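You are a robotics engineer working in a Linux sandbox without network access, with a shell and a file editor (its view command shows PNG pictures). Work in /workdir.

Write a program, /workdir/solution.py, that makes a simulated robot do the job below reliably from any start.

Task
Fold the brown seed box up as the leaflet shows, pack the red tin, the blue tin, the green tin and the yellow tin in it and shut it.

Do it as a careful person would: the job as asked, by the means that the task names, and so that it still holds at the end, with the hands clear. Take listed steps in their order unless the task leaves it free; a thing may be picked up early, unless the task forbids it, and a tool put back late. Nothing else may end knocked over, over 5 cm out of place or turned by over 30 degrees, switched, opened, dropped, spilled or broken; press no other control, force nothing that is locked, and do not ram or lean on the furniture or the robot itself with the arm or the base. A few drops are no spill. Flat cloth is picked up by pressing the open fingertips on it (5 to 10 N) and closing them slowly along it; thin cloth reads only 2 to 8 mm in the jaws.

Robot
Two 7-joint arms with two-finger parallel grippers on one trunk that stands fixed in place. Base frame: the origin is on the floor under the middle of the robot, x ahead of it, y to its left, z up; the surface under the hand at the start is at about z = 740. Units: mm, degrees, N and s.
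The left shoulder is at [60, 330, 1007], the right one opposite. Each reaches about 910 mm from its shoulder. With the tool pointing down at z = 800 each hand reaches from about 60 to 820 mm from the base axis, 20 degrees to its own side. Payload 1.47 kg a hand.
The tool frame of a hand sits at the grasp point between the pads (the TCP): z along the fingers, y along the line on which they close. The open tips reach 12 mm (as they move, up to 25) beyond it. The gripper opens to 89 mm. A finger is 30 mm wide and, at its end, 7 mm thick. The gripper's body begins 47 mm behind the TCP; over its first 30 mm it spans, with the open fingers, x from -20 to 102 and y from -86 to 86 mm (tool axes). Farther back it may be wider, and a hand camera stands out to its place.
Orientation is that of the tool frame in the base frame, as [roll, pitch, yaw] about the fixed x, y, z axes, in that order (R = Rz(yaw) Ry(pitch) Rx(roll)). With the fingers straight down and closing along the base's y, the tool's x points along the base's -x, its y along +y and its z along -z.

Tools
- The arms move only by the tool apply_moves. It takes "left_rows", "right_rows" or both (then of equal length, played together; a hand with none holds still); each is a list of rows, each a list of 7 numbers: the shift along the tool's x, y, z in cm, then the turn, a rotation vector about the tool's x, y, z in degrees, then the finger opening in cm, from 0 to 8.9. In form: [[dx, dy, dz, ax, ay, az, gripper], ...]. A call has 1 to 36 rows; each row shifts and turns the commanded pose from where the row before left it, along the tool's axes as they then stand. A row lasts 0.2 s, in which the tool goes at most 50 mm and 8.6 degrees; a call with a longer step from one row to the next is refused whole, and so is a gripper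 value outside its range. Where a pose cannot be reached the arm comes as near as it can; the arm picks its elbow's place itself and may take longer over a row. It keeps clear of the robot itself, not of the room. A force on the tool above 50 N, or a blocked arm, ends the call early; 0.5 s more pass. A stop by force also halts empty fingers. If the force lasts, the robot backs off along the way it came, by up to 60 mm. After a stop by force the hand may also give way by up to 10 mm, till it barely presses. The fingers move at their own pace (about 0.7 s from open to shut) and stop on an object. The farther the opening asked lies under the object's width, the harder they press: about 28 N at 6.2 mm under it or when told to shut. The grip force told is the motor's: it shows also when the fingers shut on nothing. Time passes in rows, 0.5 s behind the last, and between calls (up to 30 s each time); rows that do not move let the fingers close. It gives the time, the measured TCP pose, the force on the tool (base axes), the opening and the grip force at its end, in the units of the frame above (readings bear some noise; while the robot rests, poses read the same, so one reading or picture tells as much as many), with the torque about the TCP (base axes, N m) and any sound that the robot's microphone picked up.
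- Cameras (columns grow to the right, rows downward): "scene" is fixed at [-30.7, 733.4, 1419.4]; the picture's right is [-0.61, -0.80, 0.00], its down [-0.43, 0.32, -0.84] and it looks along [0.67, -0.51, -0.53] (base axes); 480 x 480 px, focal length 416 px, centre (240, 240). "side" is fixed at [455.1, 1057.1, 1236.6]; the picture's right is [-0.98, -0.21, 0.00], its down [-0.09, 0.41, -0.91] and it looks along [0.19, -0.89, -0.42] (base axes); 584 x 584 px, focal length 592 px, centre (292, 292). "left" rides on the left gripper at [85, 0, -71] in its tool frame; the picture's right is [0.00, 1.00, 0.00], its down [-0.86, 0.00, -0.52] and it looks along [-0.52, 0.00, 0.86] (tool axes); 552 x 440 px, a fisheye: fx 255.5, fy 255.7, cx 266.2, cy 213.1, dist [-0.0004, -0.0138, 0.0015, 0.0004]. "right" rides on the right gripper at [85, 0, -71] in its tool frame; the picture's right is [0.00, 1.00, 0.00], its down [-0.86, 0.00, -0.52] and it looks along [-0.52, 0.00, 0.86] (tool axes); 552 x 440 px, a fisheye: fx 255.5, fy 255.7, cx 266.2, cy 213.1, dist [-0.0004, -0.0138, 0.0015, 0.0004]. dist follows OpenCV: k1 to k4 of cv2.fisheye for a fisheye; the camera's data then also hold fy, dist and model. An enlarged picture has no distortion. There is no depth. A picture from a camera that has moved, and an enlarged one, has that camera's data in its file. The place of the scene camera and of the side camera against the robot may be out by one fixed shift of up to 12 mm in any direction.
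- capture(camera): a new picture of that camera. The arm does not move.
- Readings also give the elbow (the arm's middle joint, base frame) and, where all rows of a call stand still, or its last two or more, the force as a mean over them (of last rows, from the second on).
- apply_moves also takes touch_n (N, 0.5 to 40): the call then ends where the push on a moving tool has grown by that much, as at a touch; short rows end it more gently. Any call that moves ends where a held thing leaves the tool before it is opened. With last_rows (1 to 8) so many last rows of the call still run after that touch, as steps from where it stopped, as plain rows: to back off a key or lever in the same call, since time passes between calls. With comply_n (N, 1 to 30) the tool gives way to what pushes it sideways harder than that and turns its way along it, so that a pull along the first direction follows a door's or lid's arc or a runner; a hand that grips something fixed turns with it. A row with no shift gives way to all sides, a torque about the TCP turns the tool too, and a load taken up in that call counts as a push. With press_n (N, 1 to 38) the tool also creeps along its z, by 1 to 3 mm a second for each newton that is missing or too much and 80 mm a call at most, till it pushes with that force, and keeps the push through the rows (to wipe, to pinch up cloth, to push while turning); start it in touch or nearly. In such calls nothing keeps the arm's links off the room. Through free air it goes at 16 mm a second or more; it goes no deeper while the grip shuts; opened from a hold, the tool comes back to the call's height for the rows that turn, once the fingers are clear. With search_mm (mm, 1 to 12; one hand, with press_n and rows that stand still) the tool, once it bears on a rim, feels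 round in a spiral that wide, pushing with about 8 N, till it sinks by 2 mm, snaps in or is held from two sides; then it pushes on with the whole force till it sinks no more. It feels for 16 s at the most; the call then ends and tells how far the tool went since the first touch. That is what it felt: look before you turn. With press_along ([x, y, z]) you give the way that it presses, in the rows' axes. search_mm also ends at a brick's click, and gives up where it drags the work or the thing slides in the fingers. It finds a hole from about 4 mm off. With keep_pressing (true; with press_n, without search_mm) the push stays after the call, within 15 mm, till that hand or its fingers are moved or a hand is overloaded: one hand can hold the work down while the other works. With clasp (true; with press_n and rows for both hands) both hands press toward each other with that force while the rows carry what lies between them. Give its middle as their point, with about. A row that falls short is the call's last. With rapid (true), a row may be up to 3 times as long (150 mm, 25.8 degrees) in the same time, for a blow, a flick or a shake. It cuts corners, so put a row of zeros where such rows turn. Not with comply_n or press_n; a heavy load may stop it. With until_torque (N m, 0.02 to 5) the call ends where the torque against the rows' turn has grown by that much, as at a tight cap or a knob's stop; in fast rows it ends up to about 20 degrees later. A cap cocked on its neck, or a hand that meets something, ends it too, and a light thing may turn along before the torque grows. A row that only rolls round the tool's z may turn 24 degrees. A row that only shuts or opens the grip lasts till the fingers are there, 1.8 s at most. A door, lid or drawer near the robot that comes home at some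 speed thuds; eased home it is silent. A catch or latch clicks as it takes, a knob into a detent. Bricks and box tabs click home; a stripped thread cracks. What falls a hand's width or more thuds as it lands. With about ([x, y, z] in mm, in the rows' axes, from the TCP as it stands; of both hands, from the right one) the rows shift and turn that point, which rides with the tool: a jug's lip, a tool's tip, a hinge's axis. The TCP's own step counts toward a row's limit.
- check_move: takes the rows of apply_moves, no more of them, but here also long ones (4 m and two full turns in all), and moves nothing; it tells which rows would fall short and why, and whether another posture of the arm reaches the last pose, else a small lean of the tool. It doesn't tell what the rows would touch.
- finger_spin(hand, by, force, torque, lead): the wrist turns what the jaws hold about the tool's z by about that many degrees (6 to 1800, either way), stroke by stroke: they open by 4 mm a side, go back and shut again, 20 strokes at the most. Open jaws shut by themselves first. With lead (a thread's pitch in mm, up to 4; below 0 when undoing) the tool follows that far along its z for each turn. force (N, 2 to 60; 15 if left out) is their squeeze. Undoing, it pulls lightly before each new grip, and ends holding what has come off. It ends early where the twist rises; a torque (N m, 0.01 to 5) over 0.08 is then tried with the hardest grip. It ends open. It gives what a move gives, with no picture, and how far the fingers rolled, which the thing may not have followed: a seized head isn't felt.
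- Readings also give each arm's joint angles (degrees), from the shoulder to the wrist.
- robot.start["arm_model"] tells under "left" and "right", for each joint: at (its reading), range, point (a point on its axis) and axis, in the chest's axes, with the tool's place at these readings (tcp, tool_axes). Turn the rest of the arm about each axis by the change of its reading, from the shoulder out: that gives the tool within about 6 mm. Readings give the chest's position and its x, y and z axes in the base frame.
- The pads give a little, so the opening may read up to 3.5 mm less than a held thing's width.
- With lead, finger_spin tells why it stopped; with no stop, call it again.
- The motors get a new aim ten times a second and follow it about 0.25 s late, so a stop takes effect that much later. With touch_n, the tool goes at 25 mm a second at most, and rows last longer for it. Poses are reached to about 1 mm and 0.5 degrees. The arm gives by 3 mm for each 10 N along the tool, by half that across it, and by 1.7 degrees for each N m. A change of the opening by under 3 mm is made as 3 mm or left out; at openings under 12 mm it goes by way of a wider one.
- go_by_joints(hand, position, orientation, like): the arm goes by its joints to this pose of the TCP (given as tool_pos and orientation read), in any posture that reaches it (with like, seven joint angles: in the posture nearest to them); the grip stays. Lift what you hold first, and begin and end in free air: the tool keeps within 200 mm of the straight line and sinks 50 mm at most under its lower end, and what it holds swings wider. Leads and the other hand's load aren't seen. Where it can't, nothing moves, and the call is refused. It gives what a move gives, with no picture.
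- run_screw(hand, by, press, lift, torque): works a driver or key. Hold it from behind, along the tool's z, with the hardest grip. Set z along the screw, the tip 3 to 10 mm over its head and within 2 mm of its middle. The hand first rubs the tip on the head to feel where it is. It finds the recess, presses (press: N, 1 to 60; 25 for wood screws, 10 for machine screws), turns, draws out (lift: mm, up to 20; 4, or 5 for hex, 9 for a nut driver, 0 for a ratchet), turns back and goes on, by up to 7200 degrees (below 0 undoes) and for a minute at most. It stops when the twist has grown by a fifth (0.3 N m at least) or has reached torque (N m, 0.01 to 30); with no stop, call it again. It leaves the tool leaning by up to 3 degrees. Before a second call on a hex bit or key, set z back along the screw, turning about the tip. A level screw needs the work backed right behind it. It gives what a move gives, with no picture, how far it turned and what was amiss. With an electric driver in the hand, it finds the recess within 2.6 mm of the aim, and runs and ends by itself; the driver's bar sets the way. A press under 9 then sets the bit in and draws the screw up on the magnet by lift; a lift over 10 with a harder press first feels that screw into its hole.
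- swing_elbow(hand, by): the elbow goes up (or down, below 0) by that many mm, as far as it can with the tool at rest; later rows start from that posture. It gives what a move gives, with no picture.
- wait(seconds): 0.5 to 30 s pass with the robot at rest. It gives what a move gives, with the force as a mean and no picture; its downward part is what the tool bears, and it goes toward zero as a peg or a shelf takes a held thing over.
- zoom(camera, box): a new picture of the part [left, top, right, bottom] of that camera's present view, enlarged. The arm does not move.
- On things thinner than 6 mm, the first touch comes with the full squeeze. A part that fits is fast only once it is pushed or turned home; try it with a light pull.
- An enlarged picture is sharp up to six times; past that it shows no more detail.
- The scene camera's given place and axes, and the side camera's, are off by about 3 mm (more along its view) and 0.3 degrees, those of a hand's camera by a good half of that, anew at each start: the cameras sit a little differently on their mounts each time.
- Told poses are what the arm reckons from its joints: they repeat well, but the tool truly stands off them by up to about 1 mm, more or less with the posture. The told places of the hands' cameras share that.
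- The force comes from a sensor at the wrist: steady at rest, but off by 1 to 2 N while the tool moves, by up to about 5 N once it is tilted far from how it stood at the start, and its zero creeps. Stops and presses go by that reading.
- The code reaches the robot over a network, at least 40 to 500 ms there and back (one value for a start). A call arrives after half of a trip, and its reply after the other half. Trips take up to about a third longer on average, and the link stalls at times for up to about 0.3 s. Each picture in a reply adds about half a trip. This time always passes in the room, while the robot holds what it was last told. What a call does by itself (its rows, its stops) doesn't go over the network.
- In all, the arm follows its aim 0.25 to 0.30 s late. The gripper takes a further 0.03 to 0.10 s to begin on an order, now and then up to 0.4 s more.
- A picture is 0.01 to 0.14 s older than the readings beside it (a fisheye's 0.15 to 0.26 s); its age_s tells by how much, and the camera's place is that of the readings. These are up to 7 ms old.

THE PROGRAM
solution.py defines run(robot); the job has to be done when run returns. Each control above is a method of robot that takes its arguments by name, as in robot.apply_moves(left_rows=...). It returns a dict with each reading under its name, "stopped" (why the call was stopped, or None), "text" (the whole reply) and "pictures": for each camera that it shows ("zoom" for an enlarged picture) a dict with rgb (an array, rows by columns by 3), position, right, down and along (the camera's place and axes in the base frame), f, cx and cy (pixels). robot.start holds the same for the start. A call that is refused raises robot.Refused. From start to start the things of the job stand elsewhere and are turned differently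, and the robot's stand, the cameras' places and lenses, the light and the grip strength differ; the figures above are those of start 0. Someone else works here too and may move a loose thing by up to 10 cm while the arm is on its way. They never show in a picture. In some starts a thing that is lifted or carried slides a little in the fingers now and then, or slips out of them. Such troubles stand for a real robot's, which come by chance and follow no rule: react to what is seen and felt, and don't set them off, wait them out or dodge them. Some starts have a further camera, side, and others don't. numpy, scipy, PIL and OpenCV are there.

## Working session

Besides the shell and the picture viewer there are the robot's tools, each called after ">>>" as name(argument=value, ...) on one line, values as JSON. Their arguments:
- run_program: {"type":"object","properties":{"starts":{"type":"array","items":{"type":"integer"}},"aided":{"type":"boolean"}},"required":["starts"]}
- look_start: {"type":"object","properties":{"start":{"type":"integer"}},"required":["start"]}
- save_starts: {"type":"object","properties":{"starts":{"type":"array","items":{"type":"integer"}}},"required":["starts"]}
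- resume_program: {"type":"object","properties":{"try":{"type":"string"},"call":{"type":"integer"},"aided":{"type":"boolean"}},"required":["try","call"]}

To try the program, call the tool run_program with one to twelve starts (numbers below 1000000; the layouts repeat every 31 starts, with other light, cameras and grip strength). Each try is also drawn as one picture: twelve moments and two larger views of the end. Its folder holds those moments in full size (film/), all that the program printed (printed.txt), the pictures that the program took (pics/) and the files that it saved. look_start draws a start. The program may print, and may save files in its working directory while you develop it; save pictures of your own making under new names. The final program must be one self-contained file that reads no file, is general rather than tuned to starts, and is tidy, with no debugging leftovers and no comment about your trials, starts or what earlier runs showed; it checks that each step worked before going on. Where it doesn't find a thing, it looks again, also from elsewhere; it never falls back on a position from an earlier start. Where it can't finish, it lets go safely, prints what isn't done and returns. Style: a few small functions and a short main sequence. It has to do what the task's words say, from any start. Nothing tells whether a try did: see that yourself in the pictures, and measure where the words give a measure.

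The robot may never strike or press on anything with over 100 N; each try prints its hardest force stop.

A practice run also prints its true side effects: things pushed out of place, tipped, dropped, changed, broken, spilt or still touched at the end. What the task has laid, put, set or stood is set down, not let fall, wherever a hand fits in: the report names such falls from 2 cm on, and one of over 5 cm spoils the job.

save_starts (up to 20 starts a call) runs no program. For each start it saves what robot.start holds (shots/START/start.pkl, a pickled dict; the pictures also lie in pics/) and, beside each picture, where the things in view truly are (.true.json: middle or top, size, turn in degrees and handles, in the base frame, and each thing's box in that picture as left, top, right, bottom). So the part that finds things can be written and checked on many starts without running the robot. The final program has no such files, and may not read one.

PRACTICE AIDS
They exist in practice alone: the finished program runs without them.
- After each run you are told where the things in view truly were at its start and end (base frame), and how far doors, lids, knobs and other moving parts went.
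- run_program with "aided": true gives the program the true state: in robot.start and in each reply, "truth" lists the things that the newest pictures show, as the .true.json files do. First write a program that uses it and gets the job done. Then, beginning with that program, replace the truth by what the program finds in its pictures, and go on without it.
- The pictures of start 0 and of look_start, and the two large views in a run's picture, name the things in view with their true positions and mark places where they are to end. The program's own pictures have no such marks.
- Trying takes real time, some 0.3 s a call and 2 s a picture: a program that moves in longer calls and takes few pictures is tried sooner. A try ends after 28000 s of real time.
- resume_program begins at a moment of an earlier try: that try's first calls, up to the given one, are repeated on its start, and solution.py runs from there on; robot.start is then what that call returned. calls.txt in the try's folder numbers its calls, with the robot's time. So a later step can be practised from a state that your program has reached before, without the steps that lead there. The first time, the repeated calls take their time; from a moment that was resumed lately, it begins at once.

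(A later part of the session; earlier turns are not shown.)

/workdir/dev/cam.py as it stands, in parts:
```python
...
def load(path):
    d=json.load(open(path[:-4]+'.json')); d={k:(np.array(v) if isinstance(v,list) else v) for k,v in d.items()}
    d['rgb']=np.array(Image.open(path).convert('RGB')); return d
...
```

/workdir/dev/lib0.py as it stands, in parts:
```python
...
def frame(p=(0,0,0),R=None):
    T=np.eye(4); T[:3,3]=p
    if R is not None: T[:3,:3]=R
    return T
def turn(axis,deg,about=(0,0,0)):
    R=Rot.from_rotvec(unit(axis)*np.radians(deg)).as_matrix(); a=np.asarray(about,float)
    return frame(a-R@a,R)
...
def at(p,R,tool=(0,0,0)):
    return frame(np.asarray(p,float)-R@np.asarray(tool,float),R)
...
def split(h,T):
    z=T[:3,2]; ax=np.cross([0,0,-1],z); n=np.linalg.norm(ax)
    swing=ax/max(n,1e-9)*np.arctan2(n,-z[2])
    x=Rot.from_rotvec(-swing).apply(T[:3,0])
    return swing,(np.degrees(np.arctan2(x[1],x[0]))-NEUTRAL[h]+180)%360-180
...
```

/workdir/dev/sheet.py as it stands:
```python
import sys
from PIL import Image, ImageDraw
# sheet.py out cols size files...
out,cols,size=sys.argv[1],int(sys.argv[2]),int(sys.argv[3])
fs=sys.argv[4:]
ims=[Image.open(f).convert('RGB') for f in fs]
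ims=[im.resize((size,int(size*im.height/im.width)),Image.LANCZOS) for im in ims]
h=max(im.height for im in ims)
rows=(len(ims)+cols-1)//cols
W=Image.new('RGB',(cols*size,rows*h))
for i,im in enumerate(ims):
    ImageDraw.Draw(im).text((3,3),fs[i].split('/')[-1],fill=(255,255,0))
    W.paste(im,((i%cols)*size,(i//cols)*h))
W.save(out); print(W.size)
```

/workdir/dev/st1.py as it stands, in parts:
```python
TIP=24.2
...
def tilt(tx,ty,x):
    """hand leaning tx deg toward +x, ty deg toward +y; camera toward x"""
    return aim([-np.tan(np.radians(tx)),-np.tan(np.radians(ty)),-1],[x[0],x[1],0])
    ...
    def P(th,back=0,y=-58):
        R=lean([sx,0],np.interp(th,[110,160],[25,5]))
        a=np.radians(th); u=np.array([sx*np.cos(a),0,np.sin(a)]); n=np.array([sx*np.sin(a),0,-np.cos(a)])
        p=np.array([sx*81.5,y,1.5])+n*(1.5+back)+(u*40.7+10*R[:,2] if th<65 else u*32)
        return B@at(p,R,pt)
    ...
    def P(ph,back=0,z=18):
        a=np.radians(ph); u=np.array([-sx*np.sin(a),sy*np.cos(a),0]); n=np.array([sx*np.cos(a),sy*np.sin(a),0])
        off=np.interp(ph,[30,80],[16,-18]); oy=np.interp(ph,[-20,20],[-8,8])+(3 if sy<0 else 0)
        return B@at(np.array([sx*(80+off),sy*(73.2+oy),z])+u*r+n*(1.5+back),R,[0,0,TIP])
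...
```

```bash
cd /workdir; ls; echo ------; cat dev/lib0.py
```

```text
dev
pics
runs
shots
solution.py
start0
view
------
import numpy as np, pickle, time
from scipy.spatial.transform import Rotation as Rot
HANDS=('left','right')
def unit(v):
    v=np.asarray(v,float); return v/np.linalg.norm(v)
def frame(p=(0,0,0),R=None):
    T=np.eye(4); T[:3,3]=p
    if R is not None: T[:3,:3]=R
    return T
def turn(axis,deg,about=(0,0,0)):
    R=Rot.from_rotvec(unit(axis)*np.radians(deg)).as_matrix(); a=np.asarray(about,float)
    return frame(a-R@a,R)
def aim(z,x):
    z=unit(z); y=unit(np.cross(z,x)); return np.column_stack([np.cross(y,z),y,z])
def at(p,R,tool=(0,0,0)):
    return frame(np.asarray(p,float)-R@np.asarray(tool,float),R)
def blend(A,B,s):
    rv=Rot.from_matrix(A[:3,:3].T@B[:3,:3]).as_rotvec()
    return frame(A[:3,3]+(B[:3,3]-A[:3,3])*s,A[:3,:3]@Rot.from_rotvec(rv*s).as_matrix())
def gap(A,B):
    return np.linalg.norm(A[:3,3]-B[:3,3]),np.degrees(Rot.from_matrix(A[:3,:3].T@B[:3,:3]).magnitude())
NEUTRAL={'left':-30,'right':40}
DOWN=np.diag([1.,-1,-1])
def join(h,swing,twist):
    return Rot.from_rotvec(swing).as_matrix()@turn([0,0,1],twist+NEUTRAL[h])[:3,:3]@DOWN
def split(h,T):
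    z=T[:3,2]; ax=np.cross([0,0,-1],z); n=np.linalg.norm(ax)
    swing=ax/max(n,1e-9)*np.arctan2(n,-z[2])
    x=Rot.from_rotvec(-swing).apply(T[:3,0])
    return swing,(np.degrees(np.arctan2(x[1],x[0]))-NEUTRAL[h]+180)%360-180
SHORT={'front wall':'FW','wall top':'WT','inner wall':'IW','left front ear':'LFE','right front ear':'RFE','left back ear':'LBE','right back ear':'RBE','left side':'LS','right side':'RS','back wall':'BW','lid':'LID','lid flap':'FL','left lid wing':'LW','right lid wing':'RW'}
class Rig:
    def __init__(s,robot):
        s.robot=robot; s.last=robot.start; s.B=np.eye(4); s.held=set()
        s.cmd={h:s.pose(h) for h in HANDS}; s.grip={h:min(89,s.last[h+'_width']) for h in HANDS}
    def pose(s,h):
        return frame(s.last[h+'_tool_pos'],Rot.from_euler('xyz',s.last[h+'_orientation'],degrees=True).as_matrix())
    def force(s,h): return np.array(s.last[h+'_wrist_force'])
    def move(s,paths,step=40,spin=8,**opt):
        paths={**{h:[None] for h in s.held},**paths}
        paths={h:[(w if isinstance(w,tuple) else (w,None)) for w in (p if isinstance(p,list) else [p])] for h,p in paths.items()}
        n=max(len(p) for p in paths.values()); seq={h:[] for h in paths}; cur={h:(s.cmd[h],s.grip[h]) for h in paths}
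        for i in range(n):
            nxt={}
            for h,p in paths.items():
                T,g=p[min(i,len(p)-1)]; nxt[h]=(cur[h][0] if T is None else T,cur[h][1] if g is None else g)
            k=max(1,*[int(np.ceil(max(d/step,a/spin)-1e-6)) for d,a in (gap(cur[h][0],nxt[h][0]) for h in paths)])
            for h in paths: seq[h]+=[(blend(cur[h][0],nxt[h][0],(j+1)/k),nxt[h][1]) for j in range(k)]
            cur=nxt
        N=len(next(iter(seq.values())))
        for a in range(0,N,36):
            args={}
            for h in paths:
                rows=[]
                for T,g in seq[h][a:a+36]:
                    D=np.linalg.inv(s.cmd[h])@T
                    rows.append([*map(float,D[:3,3]/10),*map(float,Rot.from_matrix(D[:3,:3]).as_rotvec(degrees=True)),float(g)/10])
                    s.cmd[h],s.grip[h]=T,g
                args[h+'_rows']=rows
            s.last=s.robot.apply_moves(**args,**opt)
            if s.last['stopped'] or 'press_n' in opt or 'comply_n' in opt:
                for h in paths: s.cmd[h]=s.pose(h)
            if s.last['stopped'] and 'as was asked' not in s.last['stopped']: raise RuntimeError(s.last['stopped'])
            if s.last['stopped']: return s.last['stopped']
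            extra=[e[:150] for e in s.last['text'].split('\n') if not e.startswith(('time','left_','right_','chest')) and 'stops so far' not in e and 'joints allow' not in e]
            if extra: print('   >>',extra)
            for h in paths:
                d,a=gap(s.cmd[h],s.pose(h))
                if d>15 or a>6: print(s.last['text']); raise RuntimeError(f'short {h} {d} {a}')
    def travel(s,goals,**kw):
        paths={}
        for h,w in goals.items():
            T,g=w if isinstance(w,tuple) else (w,None)
            (s0,t0),(s1,t1)=split(h,s.cmd[h]),split(h,T)
            paths[h]=[(frame(s.cmd[h][:3,3]*(1-u)+T[:3,3]*u,join(h,s0+(s1-s0)*u,t0+(t1-t0)*u)),g) for u in np.linspace(0,1,5)[1:]]
        return s.move(paths,**kw)
    def say(s,tag,hands=HANDS):
        o=f"{tag} t={s.last['time']:.0f}"
        for h in hands:
            P=np.linalg.inv(s.B)@s.pose(h); C=np.linalg.inv(s.B)@s.cmd[h]
            o+=f" {h[0]}:p{P[:3,3].round(1)} e{(P[:3,3]-C[:3,3]).round(1)} F{(s.B[:3,:3].T@s.force(h)).round(1)} w{s.last[h+'_width']}"
        if s.last['stopped']: o+=' STOP '+str(s.last['stopped'])[:70]
        print(o,tr(s.last))
def tr(r):
    o=[]
    for t in r.get('truth',[]):
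        if t['name']=='brown seed box': o.append(f"box{[int(v) for v in t['centre']]},{t['yaw']:.0f},{t['tilt']}")
        elif 'now' in t and abs(t['now'])>0.5: o.append(f"{SHORT[t['name'][15:]]}={t['now']:.0f}")
    return ' '.join(o)
def true_box(r):
    t=[t for t in r['truth'] if t['name']=='brown seed box'][0]
    return frame([t['centre'][0],t['centre'][1],740])@turn([0,0,1],t['yaw'])
np.set_printoptions(suppress=True,linewidth=200)
def project(pic,P):
    d=np.asarray(P,float)-pic['position']
    x,y,z=d@pic['right'],d@pic['down'],d@pic['along']
    if pic.get('model')=='fisheye':
        r=np.hypot(x,y)+1e-9; th=np.arctan2(r,z); k=pic['dist']
        s=th*(1+k[0]*th**2+k[1]*th**4+k[2]*th**6+k[3]*th**8)/r
    else: s=1/np.maximum(z,1e-6)
    return np.stack([pic['cx']+pic['f']*x*s-0.5,pic['cy']+pic.get('fy',pic['f'])*y*s-0.5],-1)
def ang(r,n): return ([t['now'] for t in r['truth'] if t['name']=='brown seed box '+n]+[None])[0]
```

```bash
cd /workdir; cat dev/st1.py; echo ------; cat dev/e1.py; echo -----; cat dev/last.sh; ls dev; ls tries* runs* 2>/dev/null | tail -50
```

```text
TIP=24.2
def tipz(w): return np.interp(w,[0,10,20,30,45,60,75,89],[24.2,24.9,25.1,24.9,23.3,21,17,12.1])
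def lean(d,deg):
    """hand leaning toward horizontal direction d, camera on that side"""
    d=unit([d[0],d[1],0]); return aim(-d*np.sin(np.radians(deg))-[0,0,np.cos(np.radians(deg))],d)
def tilt(tx,ty,x):
    """hand leaning tx deg toward +x, ty deg toward +y; camera toward x"""
    return aim([-np.tan(np.radians(tx)),-np.tan(np.radians(ty)),-1],[x[0],x[1],0])
def hold(g,h,p,R,pt=(15,0,TIP),f=20,w=0):
    B=g.B
    g.travel({h:(B@at([p[0],p[1],70],R,pt),w)})
    g.move({h:[B@at([p[0],p[1],12],R,pt),None,None]},step=25); F0=g.force(h)
    g.move({h:[B@at([p[0],p[1],-1],R,pt),None,None]},step=4)
    for want in (0.6*f,f,f):
        d=np.clip((g.force(h)-F0-[0,0,want])*[.3,.3,.55],-6,6)
        g.move({h:[frame(d)@g.cmd[h],None,None]},step=3); g.say('hold',[h])
    g.held.add(h); g.B=true_box(g.last)
def up(g,h,d=70): g.held.discard(h); g.move({h:frame([0,0,d])@g.cmd[h]},step=25); g.say('up',[h]); g.cmd[h]=g.pose(h)
def wait(g,t): g.last=g.robot.wait(seconds=t)
def snap(g,cam='side',p=(0,0,30),r=170):
    pic=CAMS[cam]; P=(g.B@[*p,1])[:3]; u,v=project(pic,P); half=r*pic['f']/((P-pic['position'])@pic['along']); n=pic['cx']*2
    u=np.clip(u,half,n-half); v=np.clip(v,half,n-half)
    r=g.robot.zoom(camera=cam,box=[int(u-half),int(v-half),int(u+half),int(v+half)]); g.last['truth']=r['truth']
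def side(g,h,sx,top=170):
    B=g.B; pt=[-15,0,TIP]
    def P(th,back=0,y=-58):
        R=lean([sx,0],np.interp(th,[110,160],[25,5]))
        a=np.radians(th); u=np.array([sx*np.cos(a),0,np.sin(a)]); n=np.array([sx*np.sin(a),0,-np.cos(a)])
        p=np.array([sx*81.5,y,1.5])+n*(1.5+back)+(u*40.7+10*R[:,2] if th<65 else u*32)
        return B@at(p,R,pt)
    out=B@frame([sx*14,0,0])@np.linalg.inv(B)@P(0)
    g.travel({h:(frame([0,0,80])@out,0)})
    g.move({h:out},step=25)
    g.move({h:[P(t) for t in np.arange(0,85,7)]+[P(60,3),P(60,3,-10)]+[P(t,0,-10) for t in np.arange(70,151,8)]},step=20); g.say('side',[h])
    for t in range(158,top+1,6): g.move({h:P(t,0,-10)}); g.say(f'side{t}',[h])
    wait(g,15); g.say('side',[h])
    g.move({h:[P(t,0,-10) for t in np.arange(150,70,-15)]+[P(75,10,-10)]}); g.say('free',[h])
def ear(g,h,sx,sy,top):
    B=g.B; R=tilt(sx*15,15 if sy<0 else 0,[sx,0]); r=36 if sy<0 else 33
    def P(ph,back=0,z=18):
        a=np.radians(ph); u=np.array([-sx*np.sin(a),sy*np.cos(a),0]); n=np.array([sx*np.cos(a),sy*np.sin(a),0])
        off=np.interp(ph,[30,80],[16,-18]); oy=np.interp(ph,[-20,20],[-8,8])+(3 if sy<0 else 0)
        return B@at(np.array([sx*(80+off),sy*(73.2+oy),z])+u*r+n*(1.5+back),R,[0,0,TIP])
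    g.travel({h:P(-50,12,65)})
    g.move({h:P(-50,12)},step=25)
    g.move({h:[P(t) for t in range(-50,top+1,10)]+[None]*2},step=15); g.say('ear',[h])
    g.move({h:[P(top-20),P(top-40),P(top-40,0,65)]},step=15); g.say('free',[h])
def front(g,h,top=90):
    B=g.B; R=lean([1,0],45)
    def P(th,x=62,back=0):
        a=np.radians(th); u=np.array([0,-np.cos(a),np.sin(a)]); n=np.array([0,-np.sin(a),-np.cos(a)])
        return B@at(np.array([x,-76.5-10,1.5-20])+u*np.interp(th,[0,60],[22,42])+n*(1.5+back),R,[-15,0,TIP])
    g.travel({h:(frame([0,0,100])@P(0,95),0)})
    g.move({h:[P(0,95,5),P(0,62,5)]},step=20)
    g.move({h:[P(t) for t in range(0,top+1,10)]},step=8); g.say('fw',[h])
    g.move({h:[P(t) for t in range(top,39,-10)]+[P(40,110,5),frame([0,0,110])@P(40,110,5)]},step=15); g.say('free',[h])
def roll(g,h):
    B=g.B
    def P(y,z,w=0,lam=25): return (B@at([0,y-76.5,z],tilt(0,-lam,[1,0]),[0,-w/2,tipz(w)]),w)
    def E(th): return P(-89*np.cos(np.radians(th))-9,1.5+89*np.sin(np.radians(th))-9,0,np.interp(th,[35,80],[0,20]))
    g.travel({h:P(-85,110,0,0)})
    g.move({h:[P(-85,42,0,0)]}); g.say('pre',[h]); g.cmd[h]=g.pose(h); g.move({h:[E(t) for t in range(30,86,5)]},step=15); g.say('up',[h])
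    for y,z in [(-5,78),(8,76),(17,71),(25,63),(30,54),(32,46),(32,38),(30,32)]:
        g.move({h:P(y,z)},step=5); g.say(f'over{y},{z}',[h])
    snap(g,p=(0,-40,30),r=130)
    g.move({h:[P(30,32,w) for w in range(12,45,4)]}); g.say('open',[h])
    snap(g,p=(0,-40,30),r=130)
    for f in range(30,91,15):
        c,s=np.cos(np.radians(f)),np.sin(np.radians(f)); lam=25*(1-f/90); y=7+27*c+1.5*s
        g.move({h:[P(y-3*c,44.5-30*s+1.5*c,(y+1.5)/np.cos(np.radians(lam)),lam)]*2},step=5); g.say(f'f{f}',[h])
        if f==45: snap(g,p=(0,-40,30),r=130)
    g.move({h:[(None,3)]*3}); g.say('squeeze',[h]); snap(g,p=(0,-40,30),r=130)
    g.move({h:[(None,35)]*3}); g.say('open',[h]); snap(g,p=(0,-40,30),r=130)
def begin(robot):
    global CAMS
    import sys,os; sys.stdout=open('log.txt','w',buffering=1)
    CAMS=pickle.load(open('/workdir/shots/18/start.pkl','rb'))['pictures']
    g=Rig(robot); g.B=true_box(g.last)
    g.held={h for h in HANDS if g.force(h)[2]>10}
    return g
def sync(g,h):
    d,a=gap(g.cmd[h],g.pose(h))
    if d>1.5 or a>1: print('   sync',h,round(d,1),round(a,1)); g.cmd[h]=g.pose(h)
def carry(g,h,sx,goal,cam,y=30):
    B=g.B; G=at([sx*81.5,y,10],tilt(0,0,cam),[0,0,TIP]); U=frame([0,0,55])
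    g.travel({h:(U@B@G,30)}); sync(g,h)
    g.move({h:[B@G,(None,0),None,None]},step=15); g.say('grip',[h])
    C=frame([0,110,0]); Ci=np.linalg.inv(C); a0=np.degrees(np.arctan2(B[1,0],B[0,0])); a1=goal[2]
    E=frame([goal[0],goal[1],740])@turn([0,0,1],a1); p0,p1=(B@C)[:3,3],(E@C)[:3,3]
    g.move({h:[U@frame(p0+(p1-p0)*u)@turn([0,0,1],a0+(a1-a0)*u)@Ci@G for u in np.linspace(0,1,13)]},step=15); g.say('carried',[h]); snap(g,r=260)
    g.move({h:[E@G,None]},step=10); g.say('down',[h])
    g.move({h:[(None,30),None,U@E@G]},step=20); g.say('left',[h]); g.B=true_box(g.last)
def wing(g,h,sx,top=180):
    B=g.B; pt=[-15,0,TIP]
    def P(th,back=0,y=236):
        R=lean([sx,0],np.interp(th,[110,160],[25,0]))
        a=np.radians(th); u=np.array([sx*np.cos(a),0,np.sin(a)]); n=np.array([sx*np.sin(a),0,-np.cos(a)])
        p=np.array([sx*77,y,1.5])+n*(1.5+back)+(u*33.3+9*R[:,2] if th<65 else u*25)
        return B@at(p,R,pt)
    out=B@frame([sx*14,0,0])@np.linalg.inv(B)@P(0)
    g.travel({h:(frame([0,0,80])@out,0)}); sync(g,h)
    g.move({h:out},step=25)
    g.move({h:[P(t) for t in np.arange(0,85,7)]+[P(60,3),P(60,3,210)]+[P(t,0,210) for t in np.arange(70,151,8)]},step=20); g.say('wing',[h])
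    for t in range(160,top+1,10): g.move({h:P(t,0,210)}); g.say(f'wing{t}',[h])
    wait(g,10); g.say('wing',[h])
    g.move({h:[P(t,0,210) for t in np.arange(150,70,-15)]+[P(75,10,210)]}); g.say('free',[h])
------
def run(robot):
    g=begin(robot); h='right'; B=g.B; g.held={'left'}
    up(g,h,30); g.travel({'right':at([380,-200,900],lean([0,-1],20))}); up(g,'left',75); g.B=true_box(g.last)
    carry(g,'left',1,(340+215,180,90),[0,-1])
    snap(g,p=(0,110,0),r=260)
    hold(g,'right',[-15,190],lean([-1,0],25))
    wing(g,'left',1); up(g,'left',40); up(g,'right',60)
    g.travel({'right':g.B@at([-135,236,70],lean([-1,0],25),[0,0,TIP])})
    hold(g,'left',[15,170],lean([.6,-.8],30))
    wing(g,'right',-1); up(g,'right',40)
    snap(g,p=(0,110,0),r=260)
-----
#!/bin/bash
# print log of last run, make sheet of its zooms
d=$(ls -d /workdir/runs/* | tail -1); echo $d; cat $d/log.txt | grep -v '^left_\|^right_\|^chest\|^hold\|joints allow' | sed 's/ w0.0//g; s/, 74[12]]/]/; s/  */ /g' | cut -c1-260; tail -1 $d/calls.txt
n=${1:-8}; ls $d/pics/*zoom.png >/dev/null 2>&1 && python3 /workdir/dev/sheet.py /workdir/view/a.png ${2:-4} ${3:-450} $(ls $d/pics/*zoom.png | tail -$n)
cam.py
e1.py
last.sh
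layouts.py
lib0.py
parts.py
sheet.py
st1.py
summ.py
runs:
003_start0
004_start0
005_start3
006_start3
007_start3
008_start3
009_start3
010_start3
011_start3
012_start3
013_start3
014_start3
015_start3
016_start18
017_start18
018_start18
019_start18
020_start18
021_start18
022_start18
023_start18
024_start18
025_start18
026_start18
027_start18
028_start18
029_start18
030_start18
031_start18
```

```bash
cd /workdir; cat runs/031_start18/calls.txt | tail -32 | cut -c1-200; cat runs/031_start18/log.txt | cut -c1-300 | tail -30; ls runs/031_start18 runs/031_start18/pics
```

```text
85 202.4 s apply_moves
86 203.6 s apply_moves
87 203.9 s zoom
88 205.9 s apply_moves
89 207.2 s apply_moves
90 208.7 s apply_moves
91 210.1 s apply_moves
92 211.6 s apply_moves
93 213.0 s apply_moves
94 214.5 s apply_moves
95 215.9 s apply_moves
96 218.0 s apply_moves
97 218.3 s zoom
98 220.5 s apply_moves
99 220.9 s zoom
100 222.4 s apply_moves
101 224.3 s apply_moves
102 225.7 s apply_moves
103 227.0 s apply_moves
104 228.2 s apply_moves
105 229.5 s apply_moves
106 232.9 s apply_moves
107 234.4 s apply_moves
108 240.8 s apply_moves
109 243.9 s apply_moves
110 251.4 s apply_moves
111 251.7 s zoom
112 254.1 s apply_moves
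113 256.6 s apply_moves
114 256.9 s zoom
115 260.5 s apply_moves
116 261.6 s apply_moves
up t=230 r:p[  0.6 -72.7  88. ] e[  1.2  -1.3 -12. ] F[-0.2 -0.   0. ] w0.0 box[375, 177, 741],-94,0 WT=88 LS=90 LBE=85 IW=91 FW=89 RFE=90 RBE=78 RS=90
up t=234 l:p[-25.5  18.2  99.2] e[ 0.2 -3.1 -6.6] F[ 0.2  0.1 -0.1] w0.0 box[374, 177, 741],-94,0 LS=90 LBE=85 WT=88 IW=91 FW=89 RBE=78 RS=90 RFE=90
grip t=244 l:p[81.5 30.  34.3] e[ 0.  -0.   0.1] F[ 0.1 -0.3  0.3] w2.7 box[374, 177, 742],-94,0 RS=90 RBE=78 RFE=90 IW=91 WT=88 FW=89 LBE=85 LS=90
carried t=251 l:p[-94.4 144.8  88. ] e[ 0.4  0.  -1.2] F[-0.   0.1 -0.5] w2.7 box[555, 179, 795],90,1 RS=90 RBE=78 RFE=90 BW=-1 IW=91 WT=88 FW=89 LBE=85 LS=90
down t=254 l:p[-95.2 145.1  34.4] e[-0.3  0.4  0.2] F[-0.2 -0.4  2.4] w2.7 box[556, 180, 742],90,0 RS=90 RBE=78 RFE=90 IW=91 WT=88 FW=89 LBE=85 LS=90
left t=257 l:p[-95.3 144.1  88.4] e[-0.5 -0.6 -0.8] F[0.1 0.1 0.3] w29.9 box[556, 180, 741],90,0 RS=90 RBE=78 RFE=90 WT=88 IW=91 FW=89 LBE=85 LS=90
   >> ['right hand out of reach, approached as far as the arm can: row 1 (row 1: joint 1, 7 at its end (1 is at the shoulder); short by 11.0 mm and 0.0 degree']
time: 261.6
left_tool_pos: [524.4, 262.0, 828.0]
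left_orientation: [180.0, 0.1, 0.1]
left_wrist_force: [-0.2, 0.0, 0.3]
left_torque: [-0.01, -0.03, 0.02]
left_width: 29.9
left_gripper_force: 0.0
left_joint angles: [68.2, 24.4, -61.9, 126.0, 30.4, 46.3, -13.4]
left_elbow: [156.1, 214.0, 1264.1]
right_tool_pos: [366.9, 166.5, 830.4]
right_orientation: [179.8, 24.9, -90.0]
right_wrist_force: [0.3, -0.2, -0.3]
right_torque: [0.05, 0.06, 0.04]
right_width: 0.0
right_gripper_force: 22.7
right_joint angles: [175.8, -44.5, -118.4, 117.4, -49.0, 26.6, 174.8]
right_elbow: [285.9, -299.9, 1199.1]
right hand out of reach, approached as far as the arm can: row 1 (row 1: joint 1, 7 at its end (1 is at the shoulder); short by 11.0 mm and 0.0 degrees)
right joints allow a turn about the tool's z of: [0.0, -360.0]
chest position: [0.3, 0.1, 1007.0]
chest axes: [[1.0, 0.0, 0.0], [0.0, 1.0, 0.0], [0.0, 0.0, 1.0]]
runs/031_start18:
calls.txt
film
film.png
log.txt
pics
printed.txt
solution.py

runs/031_start18/pics:
148_zoom.json
148_zoom.png
151_zoom.json
151_zoom.png
```

View /workdir/start0/pics/000_scene.png

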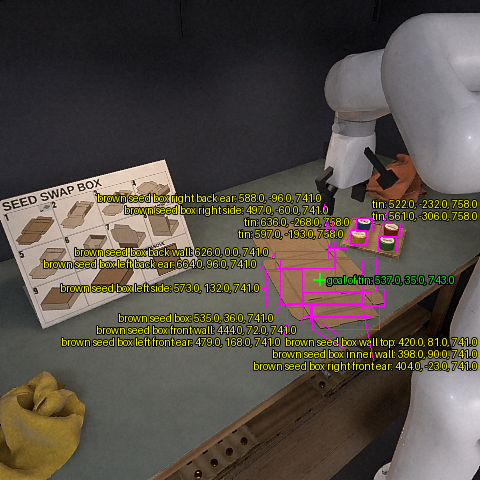

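```bash
cd /workdir; cat > dev/kin.py <<'EOF'
import pickle,numpy as np
from scipy.spatial.transform import Rotation as Rot
from scipy.optimize import least_squares
exec(open('/workdir/dev/lib0.py').read()); exec(open('/workdir/dev/st1.py').read())
S=pickle.load(open('/workdir/shots/18/start.pkl','rb')); M=S['arm_model']
if __name__=='__main__':
    import pprint; pprint.pprint(M,width=200,compact=True); print([k for k in S])
EOF
python3 dev/kin.py | cut -c1-220; cat dev/summ.py | head -20; python3 - <<'EOF'
import pickle
for i in range(0,31,3):
    S=pickle.load(open(f'/workdir/shots/{i}/start.pkl','rb')); print(i,S['left_tool_pos'],S['left_joint angles'],S['right_tool_pos'],S['right_joint angles'],list(S['pictures']))
EOF
```

```text
{'left': {'at': [38.66, -17.47, -14.3, 116.58, -4.32, 80.43, -154.28],
          'axis': [[0.0, 0.0, -1.0], [0.6247, 0.7809, 0.0], [0.2344, -0.1875, -0.9539], [0.4213, 0.9039, -0.0742], [-0.8884, 0.4278, 0.1667], [0.4339, 0.901, 0.0], [0.0003, -0.0002, 1.0]],
          'point': [[60.0, 330.0, 0.0], [60.0, 330.0, 0.0], [-8.7, 385.0, 279.5], [37.3, 364.8, 294.8], [355.7, 217.9, 313.9], [355.7, 217.9, 313.9], [424.1, 185.0, 216.8]],
          'range': [[-175.0, 175.0], [-116.0, 118.0], [-175.0, 175.0], [-3.0, 181.0], [-175.0, 175.0], [-95.0, 178.0], [-175.0, 175.0]],
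          'slides': [False, False, False, False, False, False, False],
          'tcp': [424.1, 185.0, 67.0],
          'tool_axes': [[-1.0, -0.0001, 0.0003], [-0.0001, 1.0, 0.0002], [-0.0003, 0.0002, -1.0]]},
 'right': {'at': [82.3, -25.18, -50.94, 124.74, -20.16, 72.9, -139.83],
           'axis': [[0.0, 0.0, 1.0], [-0.991, 0.134, 0.0], [-0.057, -0.4216, 0.905], [-0.5303, 0.7808, 0.3303], [0.7276, 0.6191, -0.2955], [-0.6478, 0.7618, 0.0012], [-0.0019, 0.0, -1.0]],
           'point': [[60.0, -330.0, 0.0], [60.0, -330.0, 0.0], [43.3, -453.5, 265.2], [87.7, -429.3, 279.2], [370.6, -223.7, 247.5], [370.6, -223.7, 247.5], [428.3, -174.5, 150.4]],
           'range': [[-175.0, 175.0], [-116.0, 118.0], [-175.0, 175.0], [-3.0, 181.0], [-175.0, 175.0], [-95.0, 178.0], [-175.0, 175.0]],
           'slides': [False, False, False, False, False, False, False],
           'tcp': [428.1, -174.5, 0.6],
           'tool_axes': [[-1.0, -0.0036, 0.0019], [-0.0036, 1.0, 0.0], [-0.0019, 0.0, -1.0]]}}
['stopped', 'text', 'time', 'left_tool_pos', 'left_orientation', 'left_wrist_force', 'left_torque', 'left_width', 'left_gripper_force', 'left_joint angles', 'left_elbow', 'right_tool_pos', 'right_orientation', 'right_wri
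import json,pickle,glob,numpy as np
from PIL import Image
ims=[]
for s in range(31):
    th={}
    tins=[]
    for c in ['scene','left','right','side']:
        try: t=json.load(open(f'shots/{s}/pics/000_{c}.true.json'))
        except: continue
        for x in t['things']:
            if x['name']=='tin':
                if x['centre'] not in [a['centre'] for a in tins]: tins.append(x)
            else: th[x['name']]=x
    st=pickle.load(open(f'shots/{s}/start.pkl','rb'))
    b=th['brown seed box']
    print(s,b['centre'],b['size'],b['yaw'],th['brown seed box inside']['size'],'tins',[a['centre'] for a in tins],tins[0]['size'],list(st['pictures']), st['left_tool_pos'],st['right_tool_pos'],st['chest position'])
    if s in(0,1,2): print([k for k in th])
    ims.append(st['pictures'])
for c in ['scene','left','right']:
  for k in range(3):
0 [453.2, 94.2, 1026.9] [28.6, -3.9, 2.3, 111.4, 0.2, 72.5, -149.1] [374.6, -272.3, 1082.7] [73.1, -46.4, -40.0, 124.5, -27.9, 93.8, -138.9] ['scene', 'right', 'left', 'side']
3 [421.0, 192.8, 1058.2] [38.5, -18.8, -15.0, 120.2, -4.9, 78.0, -154.6] [367.5, -135.1, 1083.3] [60.0, -24.3, -21.8, 119.6, -8.9, 83.2, -139.0] ['scene', 'right', 'left', 'side']
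6 [446.3, 122.4, 996.4] [40.5, -7.0, -11.7, 119.6, -1.5, 67.3, -150.6] [386.2, -254.8, 1083.6] [74.8, -42.6, -41.3, 122.5, -26.5, 91.7, -139.1] ['scene', 'right', 'left', 'side']
9 [455.4, 82.1, 989.9] [27.1, -1.4, 4.9, 114.7, 0.1, 66.7, -148.0] [381.7, -261.4, 1083.7] [74.2, -44.1, -40.7, 123.2, -27.0, 92.6, -138.9] ['scene', 'right', 'left', 'side']
12 [420.6, 193.4, 1062.8] [38.5, -18.8, -14.9, 119.5, -4.8, 78.8, -154.7] [428.1, -176.6, 1076.7] [83.4, -26.1, -48.2, 114.3, -19.3, 84.2, -139.6] ['scene', 'right', 'left', 'side']
15 [423.1, 186.9, 1015.6] [38.6, -17.5, -15.1, 126.1, -4.8, 70.8, -154.3] [605.1, -222.9, 976.8] [-30.0, 22.9, 49.6, 94.3, -18.2, 71.3, -156.8] ['scene', 'right', 'left', 'side']
18 [424.1, 185.0, 1074.0] [38.7, -17.5, -14.3, 116.6, -4.3, 80.4, -154.3] [428.1, -174.5, 1007.9] [82.3, -25.2, -50.9, 124.7, -20.2, 72.9, -139.8] ['scene', 'right', 'left', 'side']
21 [427.2, 179.4, 1039.2] [39.2, -16.5, -14.8, 121.4, -4.3, 74.6, -153.7] [419.6, -195.6, 1012.0] [80.5, -30.4, -49.6, 126.8, -23.5, 75.3, -138.6] ['scene', 'right', 'left', 'side']
24 [441.5, 276.6, 992.7] [76.1, -34.9, -56.3, 128.4, -29.4, 74.9, -146.3] [426.0, -181.7, 1031.8] [81.7, -27.2, -49.2, 122.1, -20.8, 77.3, -139.4] ['scene', 'right', 'left', 'side']
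27 [377.3, 103.4, 1073.7] [43.8, -17.3, -7.0, 117.0, -2.1, 80.3, -142.5] [392.4, -245.1, 1079.8] [75.7, -40.7, -42.2, 122.1, -25.8, 90.2, -139.0] ['scene', 'right', 'left', 'side']
30 [430.3, 171.1, 1044.5] [39.6, -15.3, -14.4, 119.5, -3.9, 75.4, -153.2] [430.6, -169.4, 1036.4] [82.4, -24.3, -49.5, 120.0, -18.7, 77.1, -140.0] ['scene', 'right', 'left', 'side']
```

```bash
cd /workdir; cat > dev/kin.py <<'EOF'
import pickle,numpy as np
from scipy.spatial.transform import Rotation as Rot
from scipy.optimize import least_squares
exec(open('/workdir/dev/lib0.py').read()); exec(open('/workdir/dev/st1.py').read())
S=pickle.load(open('/workdir/shots/18/start.pkl','rb')); M=S['arm_model']
def fk(h,q,all=False):
    m=M[h]; T=np.eye(4); P=[]
    for a,p,d in zip(m['axis'],m['point'],np.array(q)-m['at']):
        P.append((T@[*p,1])[:3]+[0,0,1007]); T=T@turn(a,d,p)
    R=frame([0,0,1007])@T@frame(m['tcp'],np.array(m['tool_axes']).T)
    return (R,P) if all else R
Q0={'left':[38,-17,-14,116,-4,60,20],'right':[70,-22,-40,120,-15,60,30]}
def ik(h,T):
    def f(q):
        D=np.linalg.inv(T)@fk(h,q)
        return np.r_[D[:3,3],Rot.from_matrix(D[:3,:3]).as_rotvec(degrees=True)*3,(q-Q0[h])[:5]*[.002,.002,.002,.0,.01]]
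    q0=np.array(Q0[h],float); tw=split(h,T)[1]; q0[6]=tw if h=='left' else -tw+20
    r=least_squares(f,q0); return r.x.round(),round(np.abs(r.fun[:6]).max(),1)
if __name__=='__main__':
    print(fk('right',[175.8, -44.5, -118.4, 117.4, -49.0, 26.6, 174.8]).round(2))
    for p in [(365,165,745),(330,60,745),(430,60,745),(480,165,745),(380,0,745)]:
      for az in(-90,-45,0,90):
        R=tilt(0,-25,[np.cos(np.radians(az)),np.sin(np.radians(az))]); print('R',p,az,ik('right',at(p,R,[0,0,TIP])))
    for p in [(365,195,745),(330,300,745),(430,300,745),(380,100,745)]:
      for az in(90,45,0,-90):
        R=tilt(0,25,[np.cos(np.radians(az)),np.sin(np.radians(az))]); print('L',p,az,ik('left',at(p,R,[0,0,TIP])))
EOF
python3 dev/kin.py
```

```text
[[  0.    -1.    -0.01 366.23]
 [ -0.91  -0.     0.42 166.3 ]
 [ -0.42   0.    -0.91 829.75]
 [  0.     0.     0.     1.  ]]
R (365, 165, 745) -90 (array([ 19.,  36.,  34., 123., -13.,   8., 148.]), np.float64(0.0))
R (365, 165, 745) -45 (array([ 19.,  36.,  34., 123., -13.,   8., 100.]), np.float64(0.0))
R (365, 165, 745) 0 (array([ 19.,  36.,  34., 123., -13.,   8.,  58.]), np.float64(0.0))
R (365, 165, 745) 90 (array([ 19.,  36.,  34., 123., -13.,   8., -32.]), np.float64(0.0))
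R (330, 60, 745) -90 (array([ -3.,  26.,  48., 145., -14.,   0., 143.]), np.float64(0.0))
R (330, 60, 745) -45 (array([ -3.,  26.,  48., 145., -14.,   0.,  95.]), np.float64(0.0))
R (330, 60, 745) 0 (array([ -3.,  26.,  48., 145., -14.,   0.,  53.]), np.float64(0.0))
R (330, 60, 745) 90 (array([ -3.,  26.,  48., 145., -14.,   0., -37.]), np.float64(0.0))
R (430, 60, 745) -90 (array([ 173.,  -36., -134.,  129.,  -17.,   11.,  136.]), np.float64(0.0))
R (430, 60, 745) -45 (array([ 173.,  -36., -134.,  129.,  -17.,   11.,   89.]), np.float64(0.0))
R (430, 60, 745) 0 (array([ 173.,  -36., -134.,  129.,  -17.,   11.,   46.]), np.float64(0.0))
R (430, 60, 745) 90 (array([ 173.,  -36., -134.,  129.,  -17.,   11.,  -44.]), np.float64(0.0))
R (480, 165, 745) -90 (array([ 191.,  -48., -142.,  103.,  -19.,   21.,  142.]), np.float64(0.0))
R (480, 165, 745) -45 (array([ 191.,  -48., -142.,  103.,  -19.,   21.,   94.]), np.float64(0.0))
R (480, 165, 745) 0 (array([ 191.,  -48., -142.,  103.,  -19.,   21.,   52.]), np.float64(0.0))
R (480, 165, 745) 90 (array([ 191.,  -48., -142.,  103.,  -19.,   21.,  -38.]), np.float64(0.0))
R (380, 0, 745) -90 (array([ 158.,  -29., -125.,  145.,  -16.,    5.,  133.]), np.float64(0.0))
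R (380, 0, 745) -45 (array([ 158.,  -29., -125.,  145.,  -16.,    5.,   85.]), np.float64(0.0))
R (380, 0, 745) 0 (array([ 158.,  -29., -125.,  145.,  -16.,    5.,   43.]), np.float64(0.0))
R (380, 0, 745) 90 (array([ 158.,  -29., -125.,  145.,  -16.,    5.,  -47.]), np.float64(0.0))
L (365, 195, 745) 90 (array([ 98., -26., -96., 162.,  -3.,  14.,  95.]), np.float64(0.0))
L (365, 195, 745) 45 (array([ 98., -26., -96., 162.,  -3.,  14.,  47.]), np.float64(0.0))
L (365, 195, 745) 0 (array([ 98., -26., -96., 162.,  -3.,  14.,   5.]), np.float64(0.0))
L (365, 195, 745) -90 (array([ 98., -26., -96., 162.,  -3.,  14., -85.]), np.float64(0.0))
L (330, 300, 745) 90 (array([ 61., -25., -82., 167.,  -3.,  25.,  75.]), np.float64(0.0))
L (330, 300, 745) 45 (array([ 61., -25., -82., 167.,  -3.,  25.,  27.]), np.float64(0.0))
L (330, 300, 745) 0 (array([ 134.,    7., -142.,  163.,   52.,   38.,  -53.]), np.float64(0.0))
L (330, 300, 745) -90 (array([  61.,  -25.,  -82.,  167.,   -3.,   25., -105.]), np.float64(0.0))
L (430, 300, 745) 90 (array([  98.,  -29., -111.,  148.,   -5.,   28.,   81.]), np.float64(0.0))
L (430, 300, 745) 45 (array([  98.,  -29., -111.,  148.,   -5.,   28.,   33.]), np.float64(0.0))
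L (430, 300, 745) 0 (array([  98.,  -29., -111.,  148.,   -5.,   28.,   -9.]), np.float64(0.0))
L (430, 300, 745) -90 (array([  98.,  -29., -111.,  148.,   -5.,   28.,  -99.]), np.float64(0.0))
L (380, 100, 745) 90 (array([ 130.,  -26., -110.,  155.,   -4.,    8.,  110.]), np.float64(0.0))
L (380, 100, 745) 45 (array([ 130.,  -26., -110.,  155.,   -4.,    8.,   62.]), np.float64(0.0))
L (380, 100, 745) 0 (array([ 130.,  -26., -110.,  155.,   -4.,    8.,   20.]), np.float64(0.0))
L (380, 100, 745) -90 (array([ 130.,  -26., -110.,  155.,   -4.,    8.,  -70.]), np.float64(0.0))
```

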